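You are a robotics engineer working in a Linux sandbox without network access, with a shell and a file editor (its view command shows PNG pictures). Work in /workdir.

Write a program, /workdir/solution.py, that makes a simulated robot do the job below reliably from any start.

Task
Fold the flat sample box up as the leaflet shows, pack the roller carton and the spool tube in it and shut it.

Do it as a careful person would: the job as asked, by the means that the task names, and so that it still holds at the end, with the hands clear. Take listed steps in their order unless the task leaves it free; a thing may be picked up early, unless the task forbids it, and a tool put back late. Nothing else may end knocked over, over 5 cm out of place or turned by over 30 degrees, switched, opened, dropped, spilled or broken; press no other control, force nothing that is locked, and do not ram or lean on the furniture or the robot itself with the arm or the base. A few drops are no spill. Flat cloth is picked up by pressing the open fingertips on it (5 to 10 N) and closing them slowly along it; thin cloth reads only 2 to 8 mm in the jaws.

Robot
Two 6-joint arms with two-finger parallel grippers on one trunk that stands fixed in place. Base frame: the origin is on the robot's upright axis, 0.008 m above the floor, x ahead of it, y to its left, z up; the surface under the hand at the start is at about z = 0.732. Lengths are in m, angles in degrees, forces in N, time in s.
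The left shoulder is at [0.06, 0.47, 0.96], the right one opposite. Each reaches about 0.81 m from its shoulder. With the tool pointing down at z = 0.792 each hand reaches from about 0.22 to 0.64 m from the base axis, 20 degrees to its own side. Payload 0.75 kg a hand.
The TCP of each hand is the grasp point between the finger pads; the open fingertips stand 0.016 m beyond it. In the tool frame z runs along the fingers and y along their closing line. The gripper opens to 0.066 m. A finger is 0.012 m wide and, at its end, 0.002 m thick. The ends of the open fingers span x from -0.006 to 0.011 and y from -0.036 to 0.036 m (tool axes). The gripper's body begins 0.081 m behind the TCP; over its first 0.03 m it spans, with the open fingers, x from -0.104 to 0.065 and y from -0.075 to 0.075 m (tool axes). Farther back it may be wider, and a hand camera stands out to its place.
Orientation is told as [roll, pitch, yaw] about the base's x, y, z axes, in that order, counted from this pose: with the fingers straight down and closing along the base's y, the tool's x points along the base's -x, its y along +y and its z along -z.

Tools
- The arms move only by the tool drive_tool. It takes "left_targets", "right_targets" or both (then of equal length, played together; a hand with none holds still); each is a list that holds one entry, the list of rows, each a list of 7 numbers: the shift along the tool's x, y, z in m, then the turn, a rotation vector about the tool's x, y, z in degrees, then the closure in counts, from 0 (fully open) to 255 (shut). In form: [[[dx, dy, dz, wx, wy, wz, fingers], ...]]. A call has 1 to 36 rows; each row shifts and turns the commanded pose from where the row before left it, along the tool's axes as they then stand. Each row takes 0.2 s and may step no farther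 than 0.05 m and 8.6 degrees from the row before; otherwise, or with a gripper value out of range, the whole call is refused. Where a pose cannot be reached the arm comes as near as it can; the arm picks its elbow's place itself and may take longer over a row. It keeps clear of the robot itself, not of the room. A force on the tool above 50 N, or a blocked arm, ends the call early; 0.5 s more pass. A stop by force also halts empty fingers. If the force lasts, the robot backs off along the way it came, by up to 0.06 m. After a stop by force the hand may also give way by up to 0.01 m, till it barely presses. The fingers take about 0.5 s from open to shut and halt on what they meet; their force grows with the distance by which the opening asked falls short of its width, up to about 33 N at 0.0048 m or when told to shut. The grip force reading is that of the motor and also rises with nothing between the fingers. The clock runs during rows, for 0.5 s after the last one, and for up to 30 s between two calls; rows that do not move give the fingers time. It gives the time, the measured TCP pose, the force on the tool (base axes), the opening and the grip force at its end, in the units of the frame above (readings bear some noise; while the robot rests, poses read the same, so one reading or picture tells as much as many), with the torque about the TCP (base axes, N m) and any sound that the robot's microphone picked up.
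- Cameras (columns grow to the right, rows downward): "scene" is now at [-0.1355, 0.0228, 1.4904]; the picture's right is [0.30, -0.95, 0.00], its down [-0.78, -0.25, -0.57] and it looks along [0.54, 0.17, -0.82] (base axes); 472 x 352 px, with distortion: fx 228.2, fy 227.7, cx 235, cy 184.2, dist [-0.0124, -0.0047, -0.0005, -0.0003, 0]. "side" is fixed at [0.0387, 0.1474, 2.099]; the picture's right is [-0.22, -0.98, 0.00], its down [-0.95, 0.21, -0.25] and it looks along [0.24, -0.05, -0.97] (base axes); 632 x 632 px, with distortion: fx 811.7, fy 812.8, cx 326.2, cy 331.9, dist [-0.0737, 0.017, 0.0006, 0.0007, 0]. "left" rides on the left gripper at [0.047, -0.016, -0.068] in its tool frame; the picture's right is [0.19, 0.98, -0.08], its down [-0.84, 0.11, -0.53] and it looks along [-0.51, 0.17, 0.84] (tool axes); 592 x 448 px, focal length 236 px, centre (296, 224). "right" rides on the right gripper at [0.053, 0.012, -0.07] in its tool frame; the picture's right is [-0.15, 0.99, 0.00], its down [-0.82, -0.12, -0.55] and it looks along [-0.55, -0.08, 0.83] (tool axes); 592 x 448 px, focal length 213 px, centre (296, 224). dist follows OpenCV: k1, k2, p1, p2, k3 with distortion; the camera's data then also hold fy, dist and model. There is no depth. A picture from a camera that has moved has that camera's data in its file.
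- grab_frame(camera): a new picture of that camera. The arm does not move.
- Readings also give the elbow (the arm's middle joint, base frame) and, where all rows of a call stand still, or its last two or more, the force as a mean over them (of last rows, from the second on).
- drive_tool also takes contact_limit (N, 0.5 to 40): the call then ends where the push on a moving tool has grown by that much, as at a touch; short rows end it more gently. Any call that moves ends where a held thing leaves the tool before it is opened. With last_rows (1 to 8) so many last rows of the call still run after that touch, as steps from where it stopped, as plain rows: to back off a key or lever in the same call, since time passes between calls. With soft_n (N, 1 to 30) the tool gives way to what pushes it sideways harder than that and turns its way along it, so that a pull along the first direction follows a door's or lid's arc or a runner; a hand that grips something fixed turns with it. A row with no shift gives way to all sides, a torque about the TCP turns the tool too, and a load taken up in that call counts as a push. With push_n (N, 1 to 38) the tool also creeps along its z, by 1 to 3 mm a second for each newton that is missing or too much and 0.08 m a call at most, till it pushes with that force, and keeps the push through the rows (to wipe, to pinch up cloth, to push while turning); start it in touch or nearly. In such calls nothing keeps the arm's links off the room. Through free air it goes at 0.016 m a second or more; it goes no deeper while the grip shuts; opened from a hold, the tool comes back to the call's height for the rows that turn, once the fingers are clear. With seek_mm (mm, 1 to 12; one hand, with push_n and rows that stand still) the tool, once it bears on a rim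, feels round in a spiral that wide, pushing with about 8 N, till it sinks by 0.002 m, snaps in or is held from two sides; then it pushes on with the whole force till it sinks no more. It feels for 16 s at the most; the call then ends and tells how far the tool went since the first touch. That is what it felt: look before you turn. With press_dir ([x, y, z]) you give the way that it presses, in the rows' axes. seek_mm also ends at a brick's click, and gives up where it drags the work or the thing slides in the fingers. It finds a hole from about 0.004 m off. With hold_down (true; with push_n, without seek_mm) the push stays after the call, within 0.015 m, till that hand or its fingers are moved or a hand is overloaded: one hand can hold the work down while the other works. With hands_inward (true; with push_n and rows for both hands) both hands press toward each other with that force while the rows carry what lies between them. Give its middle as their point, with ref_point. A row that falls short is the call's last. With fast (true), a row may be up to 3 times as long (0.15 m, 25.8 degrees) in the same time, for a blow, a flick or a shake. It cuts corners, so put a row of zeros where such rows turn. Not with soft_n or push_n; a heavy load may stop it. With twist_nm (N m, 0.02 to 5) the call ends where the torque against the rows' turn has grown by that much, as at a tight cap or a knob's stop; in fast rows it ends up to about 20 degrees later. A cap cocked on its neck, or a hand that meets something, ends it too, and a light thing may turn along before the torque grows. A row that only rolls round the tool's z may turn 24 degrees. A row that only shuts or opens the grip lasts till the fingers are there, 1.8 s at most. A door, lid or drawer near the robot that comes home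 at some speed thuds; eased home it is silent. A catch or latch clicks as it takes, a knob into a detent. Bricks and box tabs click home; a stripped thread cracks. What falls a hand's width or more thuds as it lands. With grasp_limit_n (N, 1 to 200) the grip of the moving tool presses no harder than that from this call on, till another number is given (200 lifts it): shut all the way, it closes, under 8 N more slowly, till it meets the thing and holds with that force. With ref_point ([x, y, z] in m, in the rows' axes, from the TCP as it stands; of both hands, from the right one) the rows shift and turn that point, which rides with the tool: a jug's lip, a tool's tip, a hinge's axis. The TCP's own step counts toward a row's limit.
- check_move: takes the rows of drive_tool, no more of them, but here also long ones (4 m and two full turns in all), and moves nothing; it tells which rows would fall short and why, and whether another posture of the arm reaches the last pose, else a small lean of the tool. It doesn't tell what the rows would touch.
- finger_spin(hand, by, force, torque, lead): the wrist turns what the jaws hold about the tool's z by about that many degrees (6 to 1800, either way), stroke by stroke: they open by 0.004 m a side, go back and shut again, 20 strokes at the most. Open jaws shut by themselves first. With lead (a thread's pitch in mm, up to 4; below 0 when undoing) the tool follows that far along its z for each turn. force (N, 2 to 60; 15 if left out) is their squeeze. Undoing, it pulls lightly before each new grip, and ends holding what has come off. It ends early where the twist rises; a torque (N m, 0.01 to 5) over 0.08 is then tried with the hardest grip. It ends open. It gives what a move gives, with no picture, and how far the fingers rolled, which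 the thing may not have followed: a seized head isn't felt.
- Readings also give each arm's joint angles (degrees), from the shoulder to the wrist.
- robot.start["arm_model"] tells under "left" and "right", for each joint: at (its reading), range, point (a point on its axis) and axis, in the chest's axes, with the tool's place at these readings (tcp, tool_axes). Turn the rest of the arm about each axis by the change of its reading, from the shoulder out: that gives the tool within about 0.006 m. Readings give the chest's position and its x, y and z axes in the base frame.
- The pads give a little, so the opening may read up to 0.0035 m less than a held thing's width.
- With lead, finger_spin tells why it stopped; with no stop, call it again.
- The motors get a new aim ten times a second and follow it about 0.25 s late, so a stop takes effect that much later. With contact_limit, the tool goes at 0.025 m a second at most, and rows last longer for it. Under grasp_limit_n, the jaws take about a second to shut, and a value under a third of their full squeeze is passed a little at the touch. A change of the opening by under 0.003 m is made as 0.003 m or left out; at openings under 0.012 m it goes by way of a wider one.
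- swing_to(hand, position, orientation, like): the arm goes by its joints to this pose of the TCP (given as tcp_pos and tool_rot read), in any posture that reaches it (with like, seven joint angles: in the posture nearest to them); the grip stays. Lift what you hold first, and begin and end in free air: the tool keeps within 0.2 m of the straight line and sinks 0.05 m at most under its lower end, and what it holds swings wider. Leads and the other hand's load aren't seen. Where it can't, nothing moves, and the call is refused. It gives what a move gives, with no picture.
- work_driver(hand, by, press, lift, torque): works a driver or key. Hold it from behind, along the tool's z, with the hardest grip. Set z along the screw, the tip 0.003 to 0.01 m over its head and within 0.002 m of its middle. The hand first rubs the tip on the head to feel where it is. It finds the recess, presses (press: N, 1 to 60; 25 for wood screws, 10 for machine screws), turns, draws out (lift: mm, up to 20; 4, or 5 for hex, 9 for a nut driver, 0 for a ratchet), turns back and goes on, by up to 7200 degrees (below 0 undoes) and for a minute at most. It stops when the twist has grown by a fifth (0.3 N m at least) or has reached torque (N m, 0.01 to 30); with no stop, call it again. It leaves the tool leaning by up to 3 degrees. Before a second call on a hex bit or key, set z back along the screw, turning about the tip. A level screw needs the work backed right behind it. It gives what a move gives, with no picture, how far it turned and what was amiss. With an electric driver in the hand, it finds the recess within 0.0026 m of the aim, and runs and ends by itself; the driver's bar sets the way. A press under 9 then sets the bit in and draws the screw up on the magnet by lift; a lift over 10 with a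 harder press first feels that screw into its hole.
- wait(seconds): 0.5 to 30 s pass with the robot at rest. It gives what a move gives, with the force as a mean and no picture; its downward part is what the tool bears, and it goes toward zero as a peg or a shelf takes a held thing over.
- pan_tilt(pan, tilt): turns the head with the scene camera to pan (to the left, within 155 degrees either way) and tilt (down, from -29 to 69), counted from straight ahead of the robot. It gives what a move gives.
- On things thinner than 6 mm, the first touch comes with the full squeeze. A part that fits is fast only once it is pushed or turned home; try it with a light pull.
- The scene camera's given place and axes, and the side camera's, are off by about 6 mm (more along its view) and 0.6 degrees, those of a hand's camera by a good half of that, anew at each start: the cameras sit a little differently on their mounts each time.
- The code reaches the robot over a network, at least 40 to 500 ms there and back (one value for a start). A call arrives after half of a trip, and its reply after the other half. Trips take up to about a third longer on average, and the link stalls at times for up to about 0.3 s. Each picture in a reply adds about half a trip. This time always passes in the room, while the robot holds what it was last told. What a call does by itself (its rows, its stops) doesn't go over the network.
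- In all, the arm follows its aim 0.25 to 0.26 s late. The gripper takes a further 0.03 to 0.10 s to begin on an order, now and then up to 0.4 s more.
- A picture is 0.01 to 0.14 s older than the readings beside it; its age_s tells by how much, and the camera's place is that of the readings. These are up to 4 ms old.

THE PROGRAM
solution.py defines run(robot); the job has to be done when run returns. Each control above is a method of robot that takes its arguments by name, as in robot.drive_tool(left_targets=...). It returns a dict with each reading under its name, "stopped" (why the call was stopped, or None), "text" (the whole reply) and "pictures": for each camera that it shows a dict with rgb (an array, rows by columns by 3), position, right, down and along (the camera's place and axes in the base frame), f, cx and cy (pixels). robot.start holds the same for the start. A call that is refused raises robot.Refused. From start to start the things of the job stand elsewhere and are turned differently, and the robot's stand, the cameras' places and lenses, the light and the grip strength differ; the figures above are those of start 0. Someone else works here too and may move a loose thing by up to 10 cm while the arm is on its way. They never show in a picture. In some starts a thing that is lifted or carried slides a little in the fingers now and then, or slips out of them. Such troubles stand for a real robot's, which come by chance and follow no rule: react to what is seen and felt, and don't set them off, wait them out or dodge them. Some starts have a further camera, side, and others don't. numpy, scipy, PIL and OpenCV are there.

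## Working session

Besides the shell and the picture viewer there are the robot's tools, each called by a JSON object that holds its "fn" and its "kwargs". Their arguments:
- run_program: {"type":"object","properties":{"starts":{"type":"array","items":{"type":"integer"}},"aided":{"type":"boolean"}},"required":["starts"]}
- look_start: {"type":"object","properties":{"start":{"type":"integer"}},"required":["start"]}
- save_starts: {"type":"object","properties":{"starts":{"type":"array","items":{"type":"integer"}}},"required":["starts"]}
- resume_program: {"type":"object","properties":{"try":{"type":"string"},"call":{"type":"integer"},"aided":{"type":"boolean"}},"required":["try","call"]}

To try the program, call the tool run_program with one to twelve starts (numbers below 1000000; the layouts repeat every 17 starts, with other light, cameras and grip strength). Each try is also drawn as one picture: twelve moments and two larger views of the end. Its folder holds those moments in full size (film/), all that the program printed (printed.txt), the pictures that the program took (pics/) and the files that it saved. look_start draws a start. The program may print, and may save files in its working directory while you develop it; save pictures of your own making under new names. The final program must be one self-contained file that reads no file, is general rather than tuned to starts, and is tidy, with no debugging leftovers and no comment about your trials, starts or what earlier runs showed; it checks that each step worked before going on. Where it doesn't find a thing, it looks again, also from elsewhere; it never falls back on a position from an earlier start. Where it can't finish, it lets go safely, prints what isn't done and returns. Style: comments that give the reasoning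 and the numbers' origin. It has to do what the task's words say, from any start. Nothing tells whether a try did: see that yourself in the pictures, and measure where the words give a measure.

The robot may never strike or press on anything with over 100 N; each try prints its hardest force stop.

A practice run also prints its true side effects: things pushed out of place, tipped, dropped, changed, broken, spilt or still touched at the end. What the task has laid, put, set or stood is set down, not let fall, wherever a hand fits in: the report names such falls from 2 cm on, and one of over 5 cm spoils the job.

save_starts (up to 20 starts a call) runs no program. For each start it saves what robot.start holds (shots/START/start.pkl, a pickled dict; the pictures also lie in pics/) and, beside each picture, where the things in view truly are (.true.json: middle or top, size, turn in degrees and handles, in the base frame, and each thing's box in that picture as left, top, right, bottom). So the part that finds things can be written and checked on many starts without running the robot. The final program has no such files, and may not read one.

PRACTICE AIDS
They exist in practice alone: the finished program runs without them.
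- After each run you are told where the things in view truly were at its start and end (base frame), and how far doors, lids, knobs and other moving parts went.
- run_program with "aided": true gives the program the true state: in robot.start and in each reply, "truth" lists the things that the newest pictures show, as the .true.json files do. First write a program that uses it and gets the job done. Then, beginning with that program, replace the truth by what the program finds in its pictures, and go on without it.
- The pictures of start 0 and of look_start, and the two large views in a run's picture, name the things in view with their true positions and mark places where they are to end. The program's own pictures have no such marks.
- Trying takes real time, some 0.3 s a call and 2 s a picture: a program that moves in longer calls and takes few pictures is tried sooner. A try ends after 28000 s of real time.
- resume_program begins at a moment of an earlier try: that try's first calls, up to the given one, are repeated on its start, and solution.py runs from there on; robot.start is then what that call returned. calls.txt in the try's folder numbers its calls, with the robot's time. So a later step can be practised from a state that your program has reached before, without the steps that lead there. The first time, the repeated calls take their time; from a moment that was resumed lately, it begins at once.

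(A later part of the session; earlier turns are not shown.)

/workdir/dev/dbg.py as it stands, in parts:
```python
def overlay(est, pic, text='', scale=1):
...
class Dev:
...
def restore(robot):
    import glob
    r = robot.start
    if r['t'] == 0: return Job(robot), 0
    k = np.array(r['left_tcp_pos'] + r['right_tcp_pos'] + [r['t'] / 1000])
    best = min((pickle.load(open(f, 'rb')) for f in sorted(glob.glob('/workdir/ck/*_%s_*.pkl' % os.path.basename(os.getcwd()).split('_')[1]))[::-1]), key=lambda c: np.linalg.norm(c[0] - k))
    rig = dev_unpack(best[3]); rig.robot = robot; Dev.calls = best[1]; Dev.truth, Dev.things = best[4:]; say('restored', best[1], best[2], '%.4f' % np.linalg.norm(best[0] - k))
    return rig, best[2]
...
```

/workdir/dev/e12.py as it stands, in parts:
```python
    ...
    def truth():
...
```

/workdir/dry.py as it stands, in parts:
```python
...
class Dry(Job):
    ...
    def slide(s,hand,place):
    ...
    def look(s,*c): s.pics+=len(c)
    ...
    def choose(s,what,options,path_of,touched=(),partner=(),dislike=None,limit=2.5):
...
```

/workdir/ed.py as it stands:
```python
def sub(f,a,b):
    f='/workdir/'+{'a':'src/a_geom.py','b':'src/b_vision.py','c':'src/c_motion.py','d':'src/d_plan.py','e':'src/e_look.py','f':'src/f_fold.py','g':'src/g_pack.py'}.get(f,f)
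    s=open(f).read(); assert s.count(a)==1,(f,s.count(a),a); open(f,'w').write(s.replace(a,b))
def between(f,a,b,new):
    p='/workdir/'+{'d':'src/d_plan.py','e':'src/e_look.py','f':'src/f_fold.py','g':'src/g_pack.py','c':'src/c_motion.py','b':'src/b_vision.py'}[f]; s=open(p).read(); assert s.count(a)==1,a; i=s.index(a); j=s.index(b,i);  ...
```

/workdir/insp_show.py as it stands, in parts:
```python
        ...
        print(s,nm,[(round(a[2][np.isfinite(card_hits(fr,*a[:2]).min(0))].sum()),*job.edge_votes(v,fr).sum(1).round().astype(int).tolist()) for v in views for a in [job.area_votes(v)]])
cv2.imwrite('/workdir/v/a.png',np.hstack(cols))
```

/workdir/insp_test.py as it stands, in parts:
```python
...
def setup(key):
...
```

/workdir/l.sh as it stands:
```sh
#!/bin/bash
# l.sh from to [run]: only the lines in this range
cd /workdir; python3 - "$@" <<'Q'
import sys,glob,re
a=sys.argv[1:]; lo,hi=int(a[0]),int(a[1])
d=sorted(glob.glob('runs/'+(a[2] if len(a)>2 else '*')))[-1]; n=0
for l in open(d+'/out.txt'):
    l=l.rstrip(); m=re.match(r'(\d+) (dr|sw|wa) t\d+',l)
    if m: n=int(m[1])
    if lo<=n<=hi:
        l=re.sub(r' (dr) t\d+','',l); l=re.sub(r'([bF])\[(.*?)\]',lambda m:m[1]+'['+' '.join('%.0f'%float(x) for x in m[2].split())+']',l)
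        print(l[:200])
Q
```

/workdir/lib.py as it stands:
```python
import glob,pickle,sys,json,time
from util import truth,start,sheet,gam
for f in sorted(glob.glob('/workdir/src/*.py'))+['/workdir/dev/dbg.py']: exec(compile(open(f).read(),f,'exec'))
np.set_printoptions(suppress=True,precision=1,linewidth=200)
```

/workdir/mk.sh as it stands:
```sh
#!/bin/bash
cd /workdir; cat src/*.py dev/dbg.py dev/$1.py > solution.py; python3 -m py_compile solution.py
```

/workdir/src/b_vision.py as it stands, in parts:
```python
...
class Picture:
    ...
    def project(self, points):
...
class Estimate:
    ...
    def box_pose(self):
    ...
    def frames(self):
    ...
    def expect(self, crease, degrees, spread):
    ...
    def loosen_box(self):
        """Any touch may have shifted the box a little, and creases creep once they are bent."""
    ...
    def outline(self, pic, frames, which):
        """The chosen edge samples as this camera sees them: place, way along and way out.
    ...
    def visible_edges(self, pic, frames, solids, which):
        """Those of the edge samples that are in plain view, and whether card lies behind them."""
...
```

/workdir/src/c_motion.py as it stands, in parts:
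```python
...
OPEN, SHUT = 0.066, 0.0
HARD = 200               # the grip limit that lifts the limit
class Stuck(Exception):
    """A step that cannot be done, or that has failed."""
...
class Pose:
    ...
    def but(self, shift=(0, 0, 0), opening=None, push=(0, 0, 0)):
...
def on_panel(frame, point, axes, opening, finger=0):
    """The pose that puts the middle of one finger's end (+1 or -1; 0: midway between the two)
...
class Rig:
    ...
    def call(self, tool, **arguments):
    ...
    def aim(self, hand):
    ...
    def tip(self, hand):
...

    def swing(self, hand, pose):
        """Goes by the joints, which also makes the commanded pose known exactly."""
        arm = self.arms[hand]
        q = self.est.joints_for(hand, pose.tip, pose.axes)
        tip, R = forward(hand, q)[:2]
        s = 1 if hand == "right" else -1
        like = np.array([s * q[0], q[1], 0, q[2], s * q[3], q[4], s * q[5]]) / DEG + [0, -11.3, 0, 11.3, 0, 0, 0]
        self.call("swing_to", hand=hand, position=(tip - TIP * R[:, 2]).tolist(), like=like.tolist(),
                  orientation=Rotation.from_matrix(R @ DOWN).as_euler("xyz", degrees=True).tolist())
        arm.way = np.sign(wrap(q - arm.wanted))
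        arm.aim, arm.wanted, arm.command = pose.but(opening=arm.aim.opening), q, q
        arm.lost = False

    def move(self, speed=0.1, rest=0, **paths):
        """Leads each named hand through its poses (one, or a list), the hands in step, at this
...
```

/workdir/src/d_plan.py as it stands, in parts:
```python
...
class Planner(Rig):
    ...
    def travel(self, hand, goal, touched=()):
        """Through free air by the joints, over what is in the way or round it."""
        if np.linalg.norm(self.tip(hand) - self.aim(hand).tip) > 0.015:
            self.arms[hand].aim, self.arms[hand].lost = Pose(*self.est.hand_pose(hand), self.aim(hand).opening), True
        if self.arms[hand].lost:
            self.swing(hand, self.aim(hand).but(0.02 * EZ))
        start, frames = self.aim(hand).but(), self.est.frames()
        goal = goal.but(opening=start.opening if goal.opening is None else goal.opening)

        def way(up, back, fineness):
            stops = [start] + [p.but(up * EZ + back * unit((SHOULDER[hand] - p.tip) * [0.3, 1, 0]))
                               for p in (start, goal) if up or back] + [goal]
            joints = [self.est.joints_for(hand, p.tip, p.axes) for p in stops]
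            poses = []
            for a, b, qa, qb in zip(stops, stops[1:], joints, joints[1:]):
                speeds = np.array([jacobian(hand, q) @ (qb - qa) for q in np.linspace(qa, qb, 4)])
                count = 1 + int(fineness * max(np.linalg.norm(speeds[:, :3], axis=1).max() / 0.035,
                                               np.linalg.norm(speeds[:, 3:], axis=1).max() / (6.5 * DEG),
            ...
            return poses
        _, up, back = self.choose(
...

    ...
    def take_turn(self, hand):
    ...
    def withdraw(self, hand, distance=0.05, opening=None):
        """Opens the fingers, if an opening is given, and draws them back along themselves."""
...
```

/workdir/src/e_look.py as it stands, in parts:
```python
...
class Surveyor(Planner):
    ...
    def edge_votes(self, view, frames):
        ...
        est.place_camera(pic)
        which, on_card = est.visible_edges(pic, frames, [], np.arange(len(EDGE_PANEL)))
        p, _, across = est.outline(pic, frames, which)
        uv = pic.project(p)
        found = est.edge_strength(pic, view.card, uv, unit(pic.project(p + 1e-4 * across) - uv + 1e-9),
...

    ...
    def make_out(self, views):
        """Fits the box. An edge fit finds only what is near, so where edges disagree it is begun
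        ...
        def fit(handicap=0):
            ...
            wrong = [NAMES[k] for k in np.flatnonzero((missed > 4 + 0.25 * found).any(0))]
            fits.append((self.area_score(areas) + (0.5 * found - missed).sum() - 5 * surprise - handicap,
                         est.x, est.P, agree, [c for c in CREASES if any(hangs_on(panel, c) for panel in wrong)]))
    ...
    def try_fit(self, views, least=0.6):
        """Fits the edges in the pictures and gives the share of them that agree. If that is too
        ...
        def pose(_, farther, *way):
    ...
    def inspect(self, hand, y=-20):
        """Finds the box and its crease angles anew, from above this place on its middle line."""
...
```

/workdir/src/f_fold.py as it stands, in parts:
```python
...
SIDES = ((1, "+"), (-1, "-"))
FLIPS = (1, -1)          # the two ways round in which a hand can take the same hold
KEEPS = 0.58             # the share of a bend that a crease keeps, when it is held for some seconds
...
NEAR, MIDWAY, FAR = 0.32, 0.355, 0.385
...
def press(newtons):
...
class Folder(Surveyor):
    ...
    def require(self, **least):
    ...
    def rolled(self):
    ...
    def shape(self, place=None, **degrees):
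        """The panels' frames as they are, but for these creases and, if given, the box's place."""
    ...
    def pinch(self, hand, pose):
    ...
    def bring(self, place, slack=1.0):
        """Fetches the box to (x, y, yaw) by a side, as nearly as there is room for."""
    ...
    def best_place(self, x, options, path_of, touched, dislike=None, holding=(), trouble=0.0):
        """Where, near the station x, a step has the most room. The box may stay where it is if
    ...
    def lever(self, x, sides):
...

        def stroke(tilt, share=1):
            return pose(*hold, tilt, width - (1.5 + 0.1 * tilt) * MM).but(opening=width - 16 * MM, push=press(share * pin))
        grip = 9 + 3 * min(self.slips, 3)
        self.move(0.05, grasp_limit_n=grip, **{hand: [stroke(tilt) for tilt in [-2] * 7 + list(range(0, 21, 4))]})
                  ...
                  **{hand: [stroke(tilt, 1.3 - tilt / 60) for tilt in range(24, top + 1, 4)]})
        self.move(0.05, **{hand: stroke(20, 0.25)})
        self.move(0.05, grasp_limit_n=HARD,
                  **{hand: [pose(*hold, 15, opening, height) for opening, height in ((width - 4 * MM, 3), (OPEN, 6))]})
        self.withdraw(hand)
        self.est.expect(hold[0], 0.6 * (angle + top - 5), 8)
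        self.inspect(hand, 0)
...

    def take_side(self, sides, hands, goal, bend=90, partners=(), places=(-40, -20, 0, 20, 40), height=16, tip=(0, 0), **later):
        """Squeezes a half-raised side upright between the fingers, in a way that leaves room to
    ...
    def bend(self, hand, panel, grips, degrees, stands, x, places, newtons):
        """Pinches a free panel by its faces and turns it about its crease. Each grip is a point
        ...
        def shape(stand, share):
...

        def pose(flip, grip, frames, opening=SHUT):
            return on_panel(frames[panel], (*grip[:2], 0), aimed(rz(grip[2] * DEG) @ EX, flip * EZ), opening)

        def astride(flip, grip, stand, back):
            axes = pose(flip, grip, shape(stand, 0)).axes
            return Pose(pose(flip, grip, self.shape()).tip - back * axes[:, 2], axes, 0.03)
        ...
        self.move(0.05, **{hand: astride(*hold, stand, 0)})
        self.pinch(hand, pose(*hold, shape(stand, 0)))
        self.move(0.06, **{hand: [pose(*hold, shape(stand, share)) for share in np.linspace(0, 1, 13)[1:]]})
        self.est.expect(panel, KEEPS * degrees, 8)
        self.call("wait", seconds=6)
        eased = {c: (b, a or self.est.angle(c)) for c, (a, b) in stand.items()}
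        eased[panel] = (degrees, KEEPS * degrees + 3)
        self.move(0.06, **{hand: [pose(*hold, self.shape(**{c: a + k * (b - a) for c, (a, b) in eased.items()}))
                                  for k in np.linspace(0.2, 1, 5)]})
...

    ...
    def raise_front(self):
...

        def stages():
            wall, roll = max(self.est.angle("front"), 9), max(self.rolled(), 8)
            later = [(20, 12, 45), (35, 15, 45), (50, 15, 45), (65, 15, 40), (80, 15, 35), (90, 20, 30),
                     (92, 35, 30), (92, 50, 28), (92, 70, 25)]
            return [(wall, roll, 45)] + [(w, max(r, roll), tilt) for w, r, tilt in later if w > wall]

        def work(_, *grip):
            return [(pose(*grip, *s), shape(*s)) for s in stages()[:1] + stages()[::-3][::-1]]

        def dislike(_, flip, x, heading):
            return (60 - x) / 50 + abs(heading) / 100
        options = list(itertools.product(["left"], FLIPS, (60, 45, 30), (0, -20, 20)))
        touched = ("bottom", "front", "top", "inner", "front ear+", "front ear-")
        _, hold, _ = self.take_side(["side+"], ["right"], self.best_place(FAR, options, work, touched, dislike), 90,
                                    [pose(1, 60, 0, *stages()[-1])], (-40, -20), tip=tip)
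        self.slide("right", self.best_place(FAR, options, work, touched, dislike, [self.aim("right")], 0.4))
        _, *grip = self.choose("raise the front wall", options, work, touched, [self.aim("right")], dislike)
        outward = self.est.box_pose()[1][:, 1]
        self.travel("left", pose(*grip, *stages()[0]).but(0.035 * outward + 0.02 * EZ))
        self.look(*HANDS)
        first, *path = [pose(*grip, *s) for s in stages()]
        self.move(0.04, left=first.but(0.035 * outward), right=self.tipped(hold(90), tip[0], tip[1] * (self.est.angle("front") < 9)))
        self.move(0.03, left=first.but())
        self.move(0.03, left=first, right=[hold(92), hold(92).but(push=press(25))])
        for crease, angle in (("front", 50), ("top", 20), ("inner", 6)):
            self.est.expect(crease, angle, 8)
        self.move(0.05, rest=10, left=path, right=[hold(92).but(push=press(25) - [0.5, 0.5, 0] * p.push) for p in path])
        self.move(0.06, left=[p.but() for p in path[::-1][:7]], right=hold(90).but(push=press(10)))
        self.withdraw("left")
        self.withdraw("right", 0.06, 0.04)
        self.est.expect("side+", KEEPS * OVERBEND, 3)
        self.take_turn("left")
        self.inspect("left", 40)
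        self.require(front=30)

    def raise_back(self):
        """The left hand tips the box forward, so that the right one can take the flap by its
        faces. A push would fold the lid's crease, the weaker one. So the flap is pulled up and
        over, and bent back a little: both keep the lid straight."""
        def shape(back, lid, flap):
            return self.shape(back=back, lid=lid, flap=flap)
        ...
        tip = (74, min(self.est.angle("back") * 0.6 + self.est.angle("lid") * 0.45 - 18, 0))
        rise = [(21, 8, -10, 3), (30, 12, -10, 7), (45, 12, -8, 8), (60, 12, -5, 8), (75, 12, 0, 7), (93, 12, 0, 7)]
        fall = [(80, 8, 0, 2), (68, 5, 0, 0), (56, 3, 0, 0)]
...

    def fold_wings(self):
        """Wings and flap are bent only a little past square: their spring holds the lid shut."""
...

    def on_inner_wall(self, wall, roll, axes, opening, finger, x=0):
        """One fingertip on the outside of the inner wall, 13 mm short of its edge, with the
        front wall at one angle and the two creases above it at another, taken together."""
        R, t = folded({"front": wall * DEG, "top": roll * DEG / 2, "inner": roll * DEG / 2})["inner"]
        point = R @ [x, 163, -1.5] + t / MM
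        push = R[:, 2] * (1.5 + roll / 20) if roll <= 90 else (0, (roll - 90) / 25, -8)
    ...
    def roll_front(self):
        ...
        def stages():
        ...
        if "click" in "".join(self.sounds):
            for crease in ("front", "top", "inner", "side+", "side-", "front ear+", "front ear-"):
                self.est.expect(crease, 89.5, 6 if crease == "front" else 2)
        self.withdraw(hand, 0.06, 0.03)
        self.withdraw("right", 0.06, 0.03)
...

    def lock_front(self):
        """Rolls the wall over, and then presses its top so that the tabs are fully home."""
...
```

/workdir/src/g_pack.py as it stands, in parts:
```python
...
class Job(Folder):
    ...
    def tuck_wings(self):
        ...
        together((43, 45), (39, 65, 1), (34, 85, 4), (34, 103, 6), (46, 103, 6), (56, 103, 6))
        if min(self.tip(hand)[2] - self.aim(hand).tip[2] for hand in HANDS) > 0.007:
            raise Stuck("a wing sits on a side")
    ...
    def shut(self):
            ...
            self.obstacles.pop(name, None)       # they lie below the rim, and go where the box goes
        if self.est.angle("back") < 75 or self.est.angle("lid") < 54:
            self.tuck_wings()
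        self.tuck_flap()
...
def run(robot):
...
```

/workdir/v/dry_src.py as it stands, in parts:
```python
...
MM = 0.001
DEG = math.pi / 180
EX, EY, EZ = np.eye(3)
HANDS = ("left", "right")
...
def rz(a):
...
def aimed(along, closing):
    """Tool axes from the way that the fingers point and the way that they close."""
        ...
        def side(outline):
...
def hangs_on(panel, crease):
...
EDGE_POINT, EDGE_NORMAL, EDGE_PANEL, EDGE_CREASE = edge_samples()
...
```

```bash
cd /workdir && cat > t28.py <<'E'
from insp_test import *
cols=[]
for s in sys.argv[1:]:
    key=(s[:3]+'_start'+s[4:s.index(':')],int(s.split(':')[1])); job,views,T,_=setup(key); job.est.loosen_box(); job.try_fit(views[:1]); v=views[0]
    a=overlay(job.est,v.pic); m=np.repeat((v.card*255).astype(np.uint8)[::-1,::-1,None],3,2)
    c=v.pic.size-v.pic.project(job.est.box_pose()[0]); x,y=np.clip(c-[130,110],0,[592-260,448-220]).astype(int)
    cols.append(cv2.resize(np.vstack([i[y:y+220,x:x+260] for i in (a,m)]),None,fx=1.5,fy=1.5))
cv2.imwrite('/workdir/v/a.png',np.hstack(cols))
E
python3 t28.py 042.5:216 043.7:249 043.3:378 032.15:270; python3 t27.py 042.5:216 side- | head -7
```

```text
[0.358, -0.001, 0.734] -1.0 [77.2]
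[360.1  -4.1  -1.3] [77] > [358.5  -2.3  -0.6] [75] 0.77 1290 607 143
[358.5  -2.3  -0.6] [60] > [358.8  -2.3  -0.5] [73] 0.71 1286 609 144
[358.5  -2.3  -0.6] [90] > [358.3  -2.3  -0.6] [75] 0.77 1284 608 147
[358.5  -2.3  -0.6] [35] > [358.5  -2.4  -0.5] [32] 0.72 1263 539 213
[358.5  -2.3  -0.6] [115] > [358.5  -2.4  -0.5] [123] 0.81 1291 614 107
```

View /workdir/v/a.png

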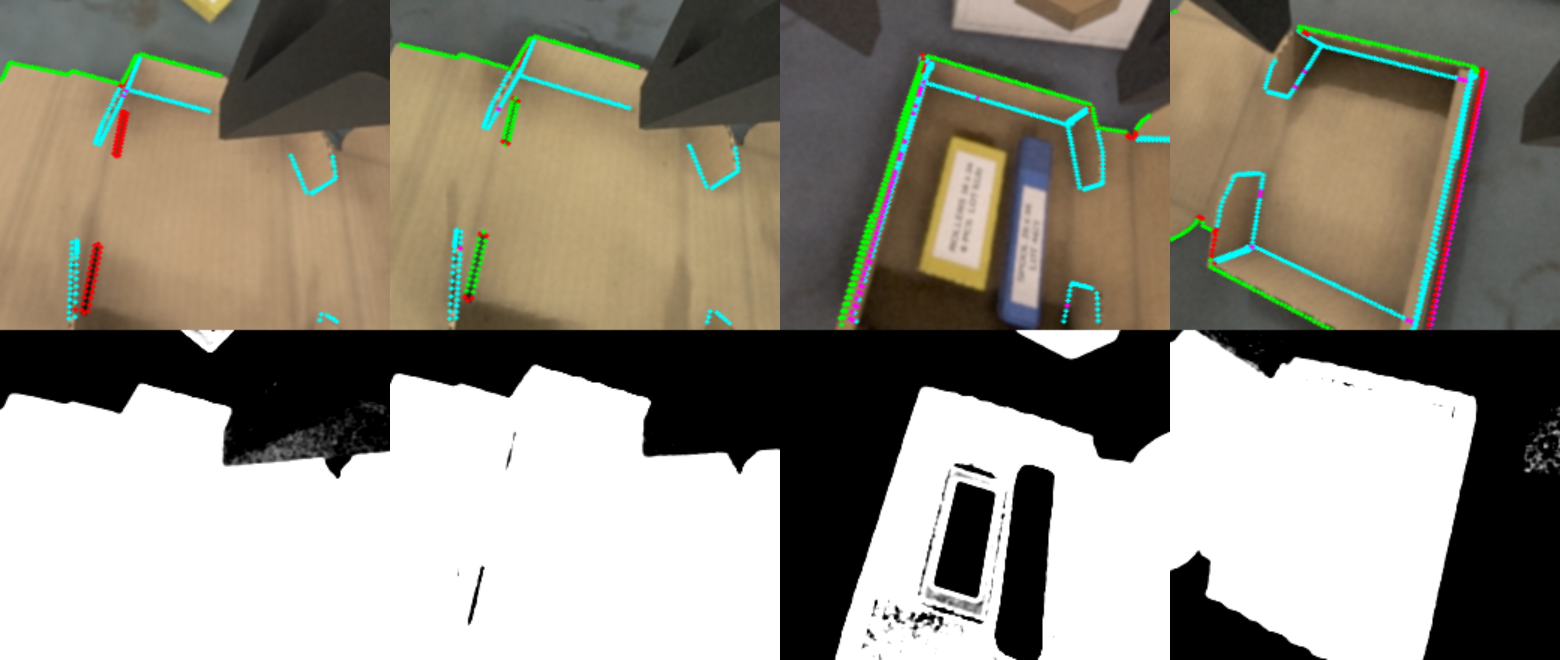

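```bash
cd /workdir && python3 - <<'E'
from ed import *
sub('e','est.visible_edges(pic, frames, [], np.arange(len(EDGE_PANEL)))\n        p, _, across = est.outline(pic, frames, which)\n        uv','est.visible_edges(pic, frames, [], np.flatnonzero(EDGE_PANEL))\n        p, _, across = est.outline(pic, frames, which)\n        uv')
sub('e','- 5 * surprise','- 6 * surprise')
# lever: the jaws tell a slip
sub('f','''        self.move(0.05, **{hand: stroke(20, 0.25)})
''','''        # If the jaws have closed as far as they were told, a finger has slipped.
        reached = angle + (8 if self.est.opening[hand] < width - 13 * MM else top - 5)
        self.move(0.05, **{hand: stroke(20, 0.25)})
''')
sub('f','self.est.expect(hold[0], 0.6 * (angle + top - 5), 8)','self.est.expect(hold[0], max(KEEPS * reached, angle), 8)')
E
for r in runs/043*; do grep -A9 "plan lever" $r/out.txt | grep -v "fit\|plan" | awk '/^--/{print ""; next} {for(i=1;i<=NF;i++) if($i~/^w[0-9]/||$i~/^side/) printf "%s ",$i}'; echo; done | cut -c13-100; python3 t25.py 043 side+,side- | cut -c1-400
```

```text
w65.8 w61.0 w60.6 w45.2 w44.5 w43.0 
w60.4 w60.4 w56.2 side+=25 w53.4 side+=49 w44.3 side+=23 w66.0 
w57.5 w57.4 w48.0 side+=46 w44.2 side+=69 w42.5 side+=46 w66.0 side+=36 
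w61.1 w60.7 w55.2 side-=24 w45.4 side-=6 w43.2 w65.9 
w61.1 w60.8 w53.6 side-=30 w51.0 side-=53 w45.4 side-=27 w45.1 w64.6 side-=24 
w57.7 w57.4 w46.3 side-=48 w42.0 side-=72 w40.2 side-=51 w40.3 w64.6 side-=48 
w65.9 w61.0 w60.5 w55.6 side+=25 w52.9 side+=48 w43.0 side+=22 
w58.0 w57.4 w48.0 side+=46 w44.4 side+=70 w41.8 side+=44 w64.7 w41.8 
w64.7 w60.8 w60.7 w47.3 w41.8 w44.2 
w65.4 w61.7 w61.0 w57.8 side+=27 w54.3 side+=51 w57.4 side+=27 
w58.0 w56.8 w49.0 side+=49 w44.1 side+=75 w44.5 side+=49 w65.7 side+=39 
w60.8 w60.4 w55.9 side-=24 w53.0 side-=48 w53.4 side-=25 w65.9 
w57.4 w56.6 w45.8 side-=46 w41.4 side-=68 w41.2 side-=48 w65.9 side-=35 
w65.5 w60.7 w60.5 w43.3 w42.6 w44.5 
w61.5 w60.5 w54.6 side-=24 w52.3 side-=47 w43.0 side-=22 w63.8 w42.8 
w58.4 w57.5 w49.8 side-=48 w45.1 side-=72 w41.6 side-=44 w63.8 w41.8 
w63.4 w60.9 w60.9 w56.5 side+=24 w42.6 side+=12 w44.9 
w59.8 w59.6 w52.9 side+=36 w50.0 side+=59 w44.1 side+=34 w63.8 w43.0 
w65.9 w61.3 w60.9 w44.9 side-=3 w42.4 w44.3 
w65.9 w61.5 w60.7 w53.8 side-=27 w51.4 side-=50 w45.1 side-=24 
w65.9 w57.8 w56.7 w46.2 side-=46 w42.4 side-=69 w40.5 side-=48 
w65.1 w61.1 w60.9 w44.9 w44.7 w42.6 
w61.7 w61.1 w56.9 side+=26 w45.6 side+=41 w45.4 side+=22 w65.7 
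w57.5 w56.9 w49.3 side+=46 w42.2 side+=65 w41.8 side+=43 w65.9 side+=33 
w66.0 w61.0 w61.0 w42.8 side-=3 w41.5 w43.7 
w61.5 w60.7 w55.3 side-=28 w52.5 side-=51 w44.5 side-=24 w64.5 w44.0 
w58.3 w57.8 w48.0 side-=47 w43.7 side-=72 w40.8 side-=48 w64.5 w40.8 side-=43 
w65.8 w60.5 w60.5 w58.3 side+=26 w52.2 side+=48 w45.0 side+=22 
w57.5 w57.0 w50.0 side+=46 w45.2 side+=71 w41.3 side+=46 w66.0 side+=37 
start0: 25(w56)+ 49(w53)+ 23(w44)+ 46(w48)+ 69(w44)+ 46(w42)+ 36+ 85+ 127+ 90+ 75(w45)+ 89+ 75(w40)+ 24(w55)- 6(w45)- 30(w54)- 53(w51)- 27(w45)- 48(w46)- 72(w42)- 
start2: 25(w56)+ 48(w53)+ 22(w43)+ 46(w48)+ 70(w44)+ 44(w42)+ 37+ 82+ 128+ 90+ 75(w45)+ 89+ 75(w40)+ 
start3: 27(w58)+ 51(w54)+ 27(w57)+ 23+ 49(w49)+ 75(w44)+ 49(w44)+ 39+ 75+ 129+ 90+ 76(w45)+ 24(w56)- 48(w53)- 25(w53)- 46(w46)- 68(w41)- 48(w41)- 35- 83- 
start5: 24(w55)- 47(w52)- 22(w43)- 48(w50)- 72(w45)- 44(w42)- 38- 88- 129- 90- 76(w45)- 24(w56)+ 12(w43)+ 36(w53)+ 59(w50)+ 34(w44)+ 30+ 81+ 
start7: 27(w54)- 50(w51)- 24(w45)- 46(w46)- 69(w42)- 48(w40)- 36- 83- 125- 89- 74(w45)- 89- 74(w40)- 26(w57)+ 41(w46)+ 22(w45)+ 46(w49)+ 65(w42)+ 43(w42)+ 33+ 82+ 
start9: 28(w55)- 51(w52)- 24(w44)- 47(w48)- 72(w44)- 48(w41)- 43(w41)- 38- 88- 127- 89- 75(w46)- 26(w58)+ 48(w52)+ 22(w45)+ 46(w50)+ 71(w45)+ 
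```

```bash
cd /workdir && ./l.sh 388 400 032_start15 | grep -v fit | cut -c1-230; ./l.sh 409 421 033_start14 | grep -v fit | cut -c1-230; python3 - <<'E'
from lib import *
for d,cs in (('032_start15',range(388,401)),('033_start14',range(409,422))):
    print([(c,*[round(x*1000) for x in t['centre']],t['yaw'],t['tilt']) for c,tool,_,r,_ in pickle.load(open('runs/%s/log.pkl'%d,'rb')) if c in cs for t in r.get('truth',[]) if t['name']=='flat sample box'])
print([t for t in truth(0).values() if 'carton' in t['name']] if isinstance(truth(0),dict) else [t for t in truth(0) if 'carton' in t['name']])
E
```

```text
388 L b[-97 52 38] e[2.5 0.8 -2.9] F[-2 2 -0] w2.0 box [359 -3 751] -17 t0
389 L b[-84 19 37] e[2.4 1.6 -3.0] F[-4 3 13] w2.0
  plan raise the lid right 1 45 |  0s
390 R b[78 -204 110] e[-2.3 -2.9 -0.0] F[-2 -1 2] w65.9
393 R b[75 -2 112] e[1.2 -0.5 0.5] F[-3 -4 2] w63.2  be+=90 be-=90 lid=42
394 L b[-90 68 87] e[-0.5 0.2 -2.9] F[2 -1 -2] w23.8
  plan reach the near wing left -1 15 |  0s
395 L b[-86 -13 153] e[1.2 -0.9 -0.5] F[-2 4 -1] w64.7  back=90
398 L b[-52 15 90] e[2.5 2.9 -2.7] F[-2 -1 1] w58.9 R b[54 14 92] e[0.9 0.1 1.1] F[0 -5 2] w56.6  lid=56 wing+=98 wing-=108
399 L b[-65 17 81] e[1.3 1.0 -2.6] F[-1 4 0] w63.2 R b[62 19 80] e[-3.6 1.8 -2.4] F[4 4 -1] w62.8 box [360 1 751] -16 t0 lid=62 wing+=87 wing-=87
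400 L b[-88 8 126] e[1.3 -0.7 -2.2] F[1 -1 -2] w63.2
  plan tuck the flap in left 1 -15 | other hand=15 0s
409 L b[-107 36 41] e[0.3 4.2 1.0] F[-3 1 -0] w1.8 box [357 -4 736] -18 t0
410 L b[-87 22 41] e[-0.1 4.4 0.3] F[-1 1 9] w1.8
  plan raise the lid right 1 45 |  0s
411 R b[78 -206 107] e[-2.4 -2.4 -0.4] F[-2 -1 2] w66.0
414 R b[74 -2 109] e[-0.5 -1.4 -2.2] F[-2 -4 1] w63.1  be+=90 be-=90 lid=43
415 L b[-86 69 91] e[1.3 -0.1 1.3] F[3 -2 -2] w23.8
  plan reach the near wing left -1 5 | deck=14 0s
416 L b[-84 -2 156] e[1.9 3.6 0.5] F[-3 3 -0] w65.1  back=90
419 L b[-52 18 94] e[3.2 5.2 1.2] F[-2 -1 0] w58.7 R b[56 12 91] e[2.9 -0.9 0.7] F[1 -4 3] w57.0 box [360 1 736] -18 t0 lid=57 wing+=97 wing-=109
420 L b[-65 22 86] e[2.3 5.8 1.0] F[-2 3 0] w61.6 R b[63 17 80] e[-2.6 0.4 -2.7] F[3 5 -1] w63.1 box [363 1 736] -19 t0 lid=61 wing+=87 wing-=87
421 L b[-86 18 131] e[2.0 1.3 1.1] F[2 -3 -2] w61.6
  plan tuck the flap in left 1 -15 | other hand=15 0s
[(388, 359, -3, 751, 163.0, 0), (389, 359, -4, 751, 163.0, 0), (390, 359, -4, 751, 163.0, 0), (391, 359, -4, 751, 163.0, 0), (392, 359, -4, 751, 163.0, 0), (393, 359, -4, 751, 163.0, 0), (394, 359, -4, 751, 163.0, 0), (395, 359, -4, 751, 163.0, 0), (396, 359, -4, 751, 163.0, 0), (397, 359, -4, 751, 163.0, 0), (398, 358, -1, 751, 162.0, 0), (399, 360, 1, 751, 164.0, 0), (400, 360, 1, 751, 164.0, 0)]
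[(409, 357, -4, 736, 162.0, 0), (410, 357, -4, 736, 162.0, 0), (411, 357, -4, 736, 162.0, 0), (412, 357, -4, 736, 162.0, 0), (413, 357, -4, 736, 162.0, 0), (414, 358, -4, 736, 162.0, 0), (415, 358, -3, 736, 163.0, 0), (416, 358, -3, 736, 163.0, 0), (417, 358, -3, 736, 163.0, 0), (418, 358, -3, 736, 163.0, 0), (419, 360, 1, 736, 162.0, 0), (420, 363, 1, 736, 161.0, 0), (421, 363, 1, 736, 161.0, 0)]
[{'name': 'roller carton', 'centre': [0.438, 0.299, 0.742], 'size': [0.09, 0.046, 0.02], 'yaw': -99.0, 'tilt': 0, 'foot_top_z': [0.732, 0.752]}]
```

```bash
cd /workdir
python3 - <<'E'
from ed import *
sub('f','''        # If the jaws have closed as far as they were told, a finger has slipped.
        reached = angle + (8 if self.est.opening[hand] < width - 13 * MM else top - 5)
''','''        # If the jaws have closed as far as they were told, they have slipped off the flat side.
        reached = angle + (14 if angle < 15 and self.est.opening[hand] < width - 13 * MM else top - 5)
''')
sub('f','grip = 9 + 3 * min(self.slips, 3)','grip = (12, 15, 10, 18)[self.slips % 4]')
# bend
sub('f','''        def pose(flip, grip, frames, opening=SHUT):
            return on_panel(frames[panel], (*grip[:2], 0), aimed(rz(grip[2] * DEG) @ EX, flip * EZ), opening)
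''','''        def pose(flip, grip, frames, opening=SHUT):
            """A light pull along the lid keeps that straight."""
            return on_panel(frames[panel], (*grip[:2], 0), aimed(rz(grip[2] * DEG) @ EX, flip * EZ),
                            opening).but(push=-4 * hangs_on(panel, "lid") * frames["lid"][0][:, 1])
''')
sub('f','self.pinch(hand, pose(*hold, shape(stand, 0)))','self.pinch(hand, pose(*hold, shape(stand, 0)).but())')
sub('f','''        self.est.expect(panel, KEEPS * degrees, 8)
        self.call("wait", seconds=6)
        eased = {c: (b, a or self.est.angle(c)) for c, (a, b) in stand.items()}
        eased[panel] = (degrees, KEEPS * degrees + 3)
''','''        # A crease that is bent back comes forward again by 12 degrees at most.
        eased = {c: (b, a or np.clip(self.est.angle(c), KEEPS * b, b + 12)) for c, (a, b) in stand.items()}
        eased[panel] = (degrees, max(KEEPS * degrees + 3, self.est.angle(panel)))
        for crease, (_, rest) in eased.items():
            if "side" not in crease:
                self.est.expect(crease, rest - 2, 8 if crease == panel else 5)
        self.call("wait", seconds=6)
''')
between('f','    def fold_wings(','    def on_inner_wall(','''    def bend_wing(self, s, degrees, stands):
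        grips = [(s * 106, y, 90 + s * slant) for slant in (25, 35, 45, 60) for y in (-228, -205)]
        self.bend("right", "wing+" if s > 0 else "wing-", grips, degrees, stands, FAR, (10, 25), 28)

    def fold_wings(self):
        """Wings and flap are bent only a little past square: their spring holds the lid shut."""
        for s, tag in SIDES:
            if self.est.angle("wing" + tag) < KEEPS * 103 - 18:
                self.bend_wing(s, 103, [{}, {"back": (None, 55)}])
        if self.est.angle("flap") < KEEPS * 103 - 18:
            self.bend("right", "flap", [(1.1 * slant, -280, 90 + slant) for slant in (0, -20, -30, -40, -50)], 103,
                      [{"back": (None, a), "lid": (None, -4)} for a in (44, 39, 34, 29, 24)], FAR, (10, 25), 28)
        self.withdraw("left", 0.08)
        self.bring(np.array([FAR, 0, -5 * DEG]), 2.5)

''')
sub('g','''        if self.est.angle("back") < 75 or self.est.angle("lid") < 54:
''','''        if self.est.angle("back") < 30:
            # Lying so low, it catches under its ears, and a push on the lid would not raise it.
            self.bend_wing(1, 65, [{"back": (None, a), "lid": (None, 0)} for a in (88, 75, 65)])
            self.withdraw("left", 0.08)
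        if self.est.angle("back") < 75 or self.est.angle("lid") < 54:
''')
sub('f','rise = [(21, 8, -10, 3), (30, 12, -10, 7), (45, 12, -8, 8), (60, 12, -5, 8), (75, 12, 0, 7), (93, 12, 0, 7)]',
        'rise = [(21, 8, -10, 3), (30, 10, -13, 8), (45, 10, -14, 9), (60, 10, -14, 9), (75, 10, -14, 8), (92, 10, -14, 8)]')
# roll
sub('f','13 mm short of its edge','8 mm short of its tab\'s edge')
sub('f','R @ [x, 163, -1.5]','R @ [x, 170, -1.5]')
between('f','''        def stages():
            wall, roll = self.est.angle("front"), min(self.rolled(), 135)''','    def lock_front(','''        def stages():
            """Up to where the inner wall lies level, 10 mm over the ears; there the side is pushed
            in. Then down, and round till the spare finger stands outside the front wall."""
            wall, roll = self.est.angle("front"), min(self.rolled(), 120)
            later = [((wall + 88) / 2, (roll + 60) / 2, 180, 25, 20, OPEN), (88, 60, 180, 25, 15, OPEN),
                     (88, 72, 180, 25, 10, OPEN), (88, 86, 180, 29, 10, OPEN), (88, 86, 180, 29, 10, None),
                     (88, 103, 180, 20, 5, None), (88, 120, 180, 10, 0, None), (88, 135, 180, 3, 0, None),
                     (88, 135, 180, 0, 0, OPEN), (88, 135, 150, -4, 0, OPEN), (88, 135, 120, -8, 0, OPEN),
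                     (88, 135, 90, -12, 0, OPEN), (90, 135, 90, -12, 0, 0.047), (90, 150, 90, -12, 0, 0.039)]
            return [(wall - 12, roll - 8, 180, 25, 20, OPEN)] + [(w + r - max(r, roll), max(r, roll), *rest) for w, r, *rest in later]

        def work(_, flip):
            return [(pose(flip, *s), self.shape(front=s[0], top=s[1] / 2, inner=s[1] / 2)) for s in stages()[::2]]
        options = list(itertools.product([hand], FLIPS))
        touched = ("bottom", "front", "top", "inner", "front ear+", "front ear-", "side-")
        _, hold, _ = self.take_side(["side+"], ["right"], self.best_place(FAR, options, work, touched), 90,
                                    [pose(1, *stages()[-1])], (-40, -20))
        self.slide("right", self.best_place(FAR, options, work, touched, holding=[self.aim("right")]))
        self.move(0.05, right=hold(89).but(push=press(14)))
        self.est.expect("front", self.est.angle("front") - 4, 6)      # the far ear has come down on it
        _, flip = self.choose("roll the front wall", options, work, touched, [self.aim("right")])
        self.travel(hand, pose(flip, *stages()[0]).but(0.02 * EZ))
        self.look("right", hand)
        path = [pose(flip, *s) for s in stages()]
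        for crease, angle in (("front", 50), ("top", 55), ("inner", max(self.est.angle("inner"), 22))):
            self.est.expect(crease, angle, 8)
        self.move(0.04, rest=2, left=path[:5])
        # Too high, the spare finger would pass over the side; too low, the ears would stay caught.
        level = [p.but(np.clip(-self.lag(hand)[2], -0.008, 0.005) * EZ, push=p.push) for p in path[4:6]]
        self.move(0.04, rest=7, left=level[:1] * 2 + level[1:])
        self.move(0.04, rest=2, left=path[6:])
        if self.lag(hand)[2] > 0.014:
            raise Stuck("an ear is in the way of the inner wall")
        self.est.expect("inner", 50, 8)
        # The hand leans, so that the squeeze lifts the inner wall's tabs over the bottom to their
        # slots. Each squeeze softens the crease that resists this.
        home = pose(flip, 90, 180, 90, -12, 0, 0.017)
        self.sounds.clear()
        for _ in range(4):
            self.move(0.02, rest=12, grasp_limit_n=HARD, left=home.but(0.012 * EZ, SHUT))
            self.move(0.02, right=hold(91).but(push=press(14)))
            for grip, newtons in ((12, 15), (12, 30), (12, 45), (8, 45), (5, 30)):
                self.move(0.02, rest=3, grasp_limit_n=grip, left=home.but(0.005 * EZ, SHUT, press(newtons)))
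            if "click" in "".join(self.sounds):
                self.set_locked()
                break
            self.move(0.02, rest=4, grasp_limit_n=HARD, left=[home.but(0.008 * EZ, 0.03), pose(flip, 90, 158, 90, -12, 0, 0.033)])
        self.withdraw(hand, 0.07, 0.03)
        self.withdraw("right", 0.06, 0.03)
        self.take_turn(hand)
        self.inspect(hand, 30)
        self.require(front=80)

    def set_locked(self):
        self.locked = ("front", "top", "inner", "side+", "side-", "front ear+", "front ear-")
        for crease in self.locked:
            self.est.expect(crease, 89.5, 2)

''')
sub('f','''        for crease in ("front", "top", "inner", "side+", "side-", "front ear+", "front ear-"):
            self.est.expect(crease, 89.5, 2)
''','''        self.set_locked()
''')
sub('c','''    def swing(self''','''    def lag(self, hand):
        """How far the fingertips are from where they are to be."""
        return self.tip(hand) - self.aim(hand).tip

    def swing(self''')
sub('d','np.linalg.norm(self.tip(hand) - self.aim(hand).tip)','np.linalg.norm(self.lag(hand))')
sub('g','min(self.tip(hand)[2] - self.aim(hand).tip[2] for hand in HANDS)','min(self.lag(hand)[2] for hand in HANDS)')
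sub('e','''        est.loosen_box()
        x0, P0''','''        est.loosen_box()
        for crease in self.locked:
            est.expect(crease, 89.5, 1.5)
        x0, P0''')
sub('dev/dbg.py',"rig.robot = robot; Dev.calls = best[1];","rig.robot = robot; rig.__dict__.setdefault('locked', ()); best[2] > 7 and not rig.locked and rig.set_locked(); Dev.calls = best[1];")
E
cat dry.py | head -60; timeout 550 python3 dry.py 0 7 | tail -40
```

```text
"""dry.py start... : kinematic dry run; things are found in the start's own scene picture, creases go as expected"""
import sys,glob,pickle,time,traceback
src=''.join(open(f).read() for f in sorted(glob.glob('/workdir/src/*.py')))
open('/workdir/v/dry_src.py','w').write(src); exec(compile(src,'/workdir/v/dry_src.py','exec'))
from util import truth
V='-v' in sys.argv
class Fake:
    class Refused(Exception): pass
    def __init__(s,i):
        s.start=pickle.load(open('/workdir/shots/%d/start.pkl'%i,'rb')); s.r={k:v for k,v in s.start.items() if k not in('pictures','truth')}; s.r['stopped']=None; s.r['heard']='click'; s.n=0; s.t=0; s.width=CARD
    def reply(s): s.n+=1; s.t+=.8; return dict(s.r)
    def swing_to(s,hand,position,orientation,like): s.r[hand+'_tcp_pos']=position; s.r[hand+'_tool_rot']=orientation; return s.reply()
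    def wait(s,seconds): s.t+=seconds; return s.reply()
    def pan_tilt(s,**k): return s.reply()
    def drive_tool(s,**k):
        assert len({len(k[h+'_targets'][0]) for h in HANDS if h+'_targets' in k})==1
        for h in HANDS:
            if h+'_targets' not in k: continue
            p=np.array(s.r[h+'_tcp_pos']); R=Rotation.from_euler('xyz',s.r[h+'_tool_rot'],degrees=True).as_matrix()@DOWN
            for row in k[h+'_targets'][0]:
                if np.linalg.norm(row[:3])>.05 or np.linalg.norm(row[3:6])>8.6: raise s.Refused('row %.3f %.1f'%(np.linalg.norm(row[:3]),np.linalg.norm(row[3:6])))
                p=p+R@row[:3]; R=R@rot(np.array(row[3:6])*DEG)
            s.t+=.2*len(k[h+'_targets'][0])
            s.r[h+'_tcp_pos']=p.tolist(); s.r[h+'_tool_rot']=Rotation.from_matrix(R@DOWN).as_euler('xyz',degrees=True).tolist()
            s.r[h+'_gripper_width']=max(OPEN*(1-row[6]/255),.05 if getattr(s,'lev',0) and row[6]<250 else s.width)
        return s.reply()
class Dry(Job):
    pics=0
    def choose_station(s):
        import os
        Job.choose_station(s)
        if 'ST' in os.environ: s.aside=eval(os.environ['ST'])
    def slide(s,hand,place):
        if V: print('  ',s.k,'slide',hand,(place/[MM,MM,DEG]).round())
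        s.slides+=' %d'%s.k; Job.slide(s,hand,place)
    slides=''
    def view(s,c): s.pics+=1
    def look(s,*c): s.pics+=len(c)
    def try_fit(s,v): return True
    def match_silhouettes(s,*a): pass
    def find_item(s,n,v): return True
    def calibrate(s,hand,ways):
        s.take_turn(hand)
        for way in ways:
            middle,axes=s.est.box_pose(); s.go_and_view(hand,middle+axes[:,1]*(.04 if hand=='left' else -.07),*way); s.pics+=1
    def lever(s,*a):
        s.robot.lev=True
        try: return Job.lever(s,*a)
        finally: s.robot.lev=False
    def carry(s,name,*a):
        s.robot.width=ITEMS[name][1]
        try: Job.carry(s,name,*a)
        finally: s.robot.width=CARD
    def survey(s):
        pic=Picture('scene',s.robot.start['pictures']['scene']); s.est.attach(pic); view=View(pic,s.est.robot_solids('scene'),2)
        assert s.find_box(view,range(-180,180,6)) and Job.try_fit(s,[view])
        view=View(pic,s.est.robot_solids('scene'),2)
        foot,_=view.find_outline(view.pic.light/0.4,functools.partial(rim,LEAFLET,10),s.bench(),range(-90,91,6))
        s.obstacles['leaflet']=solid(placed(np.r_[LEAFLET,LEAFLET[:2]+[.19,0,0]],foot,s.bench()))
        s.bench_edges=bench_outline(view,placed(EDGE_POINT,s.place(),0),placed(card_outline(s.est,view.pic,.025)[1],s.place(),s.bench()),s.bench())
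START 0
Traceback (most recent call last):
  File "/workdir/dry.py", line 77, in <module>
    try: step()
         ~~~~^^
  File "/workdir/dry.py", line 55, in survey
    pic=Picture('scene',s.robot.start['pictures']['scene']); s.est.attach(pic); view=View(pic,s.est.robot_solids('scene'),2)
                                                                                     ~~~~^^^^^^^^^^^^^^^^^^^^^^^^^^^^^^^^^^^
TypeError: View.__init__() takes 3 positional arguments but 4 were given

   calls 6 pics 0 t 8 cpu 0 station 0.0 
START 7
Traceback (most recent call last):
  File "/workdir/dry.py", line 77, in <module>
    try: step()
         ~~~~^^
  File "/workdir/dry.py", line 55, in survey
    pic=Picture('scene',s.robot.start['pictures']['scene']); s.est.attach(pic); view=View(pic,s.est.robot_solids('scene'),2)
                                                                                     ~~~~^^^^^^^^^^^^^^^^^^^^^^^^^^^^^^^^^^^
TypeError: View.__init__() takes 3 positional arguments but 4 were given

   calls 6 pics 0 t 8 cpu 0 station 0.0 
```

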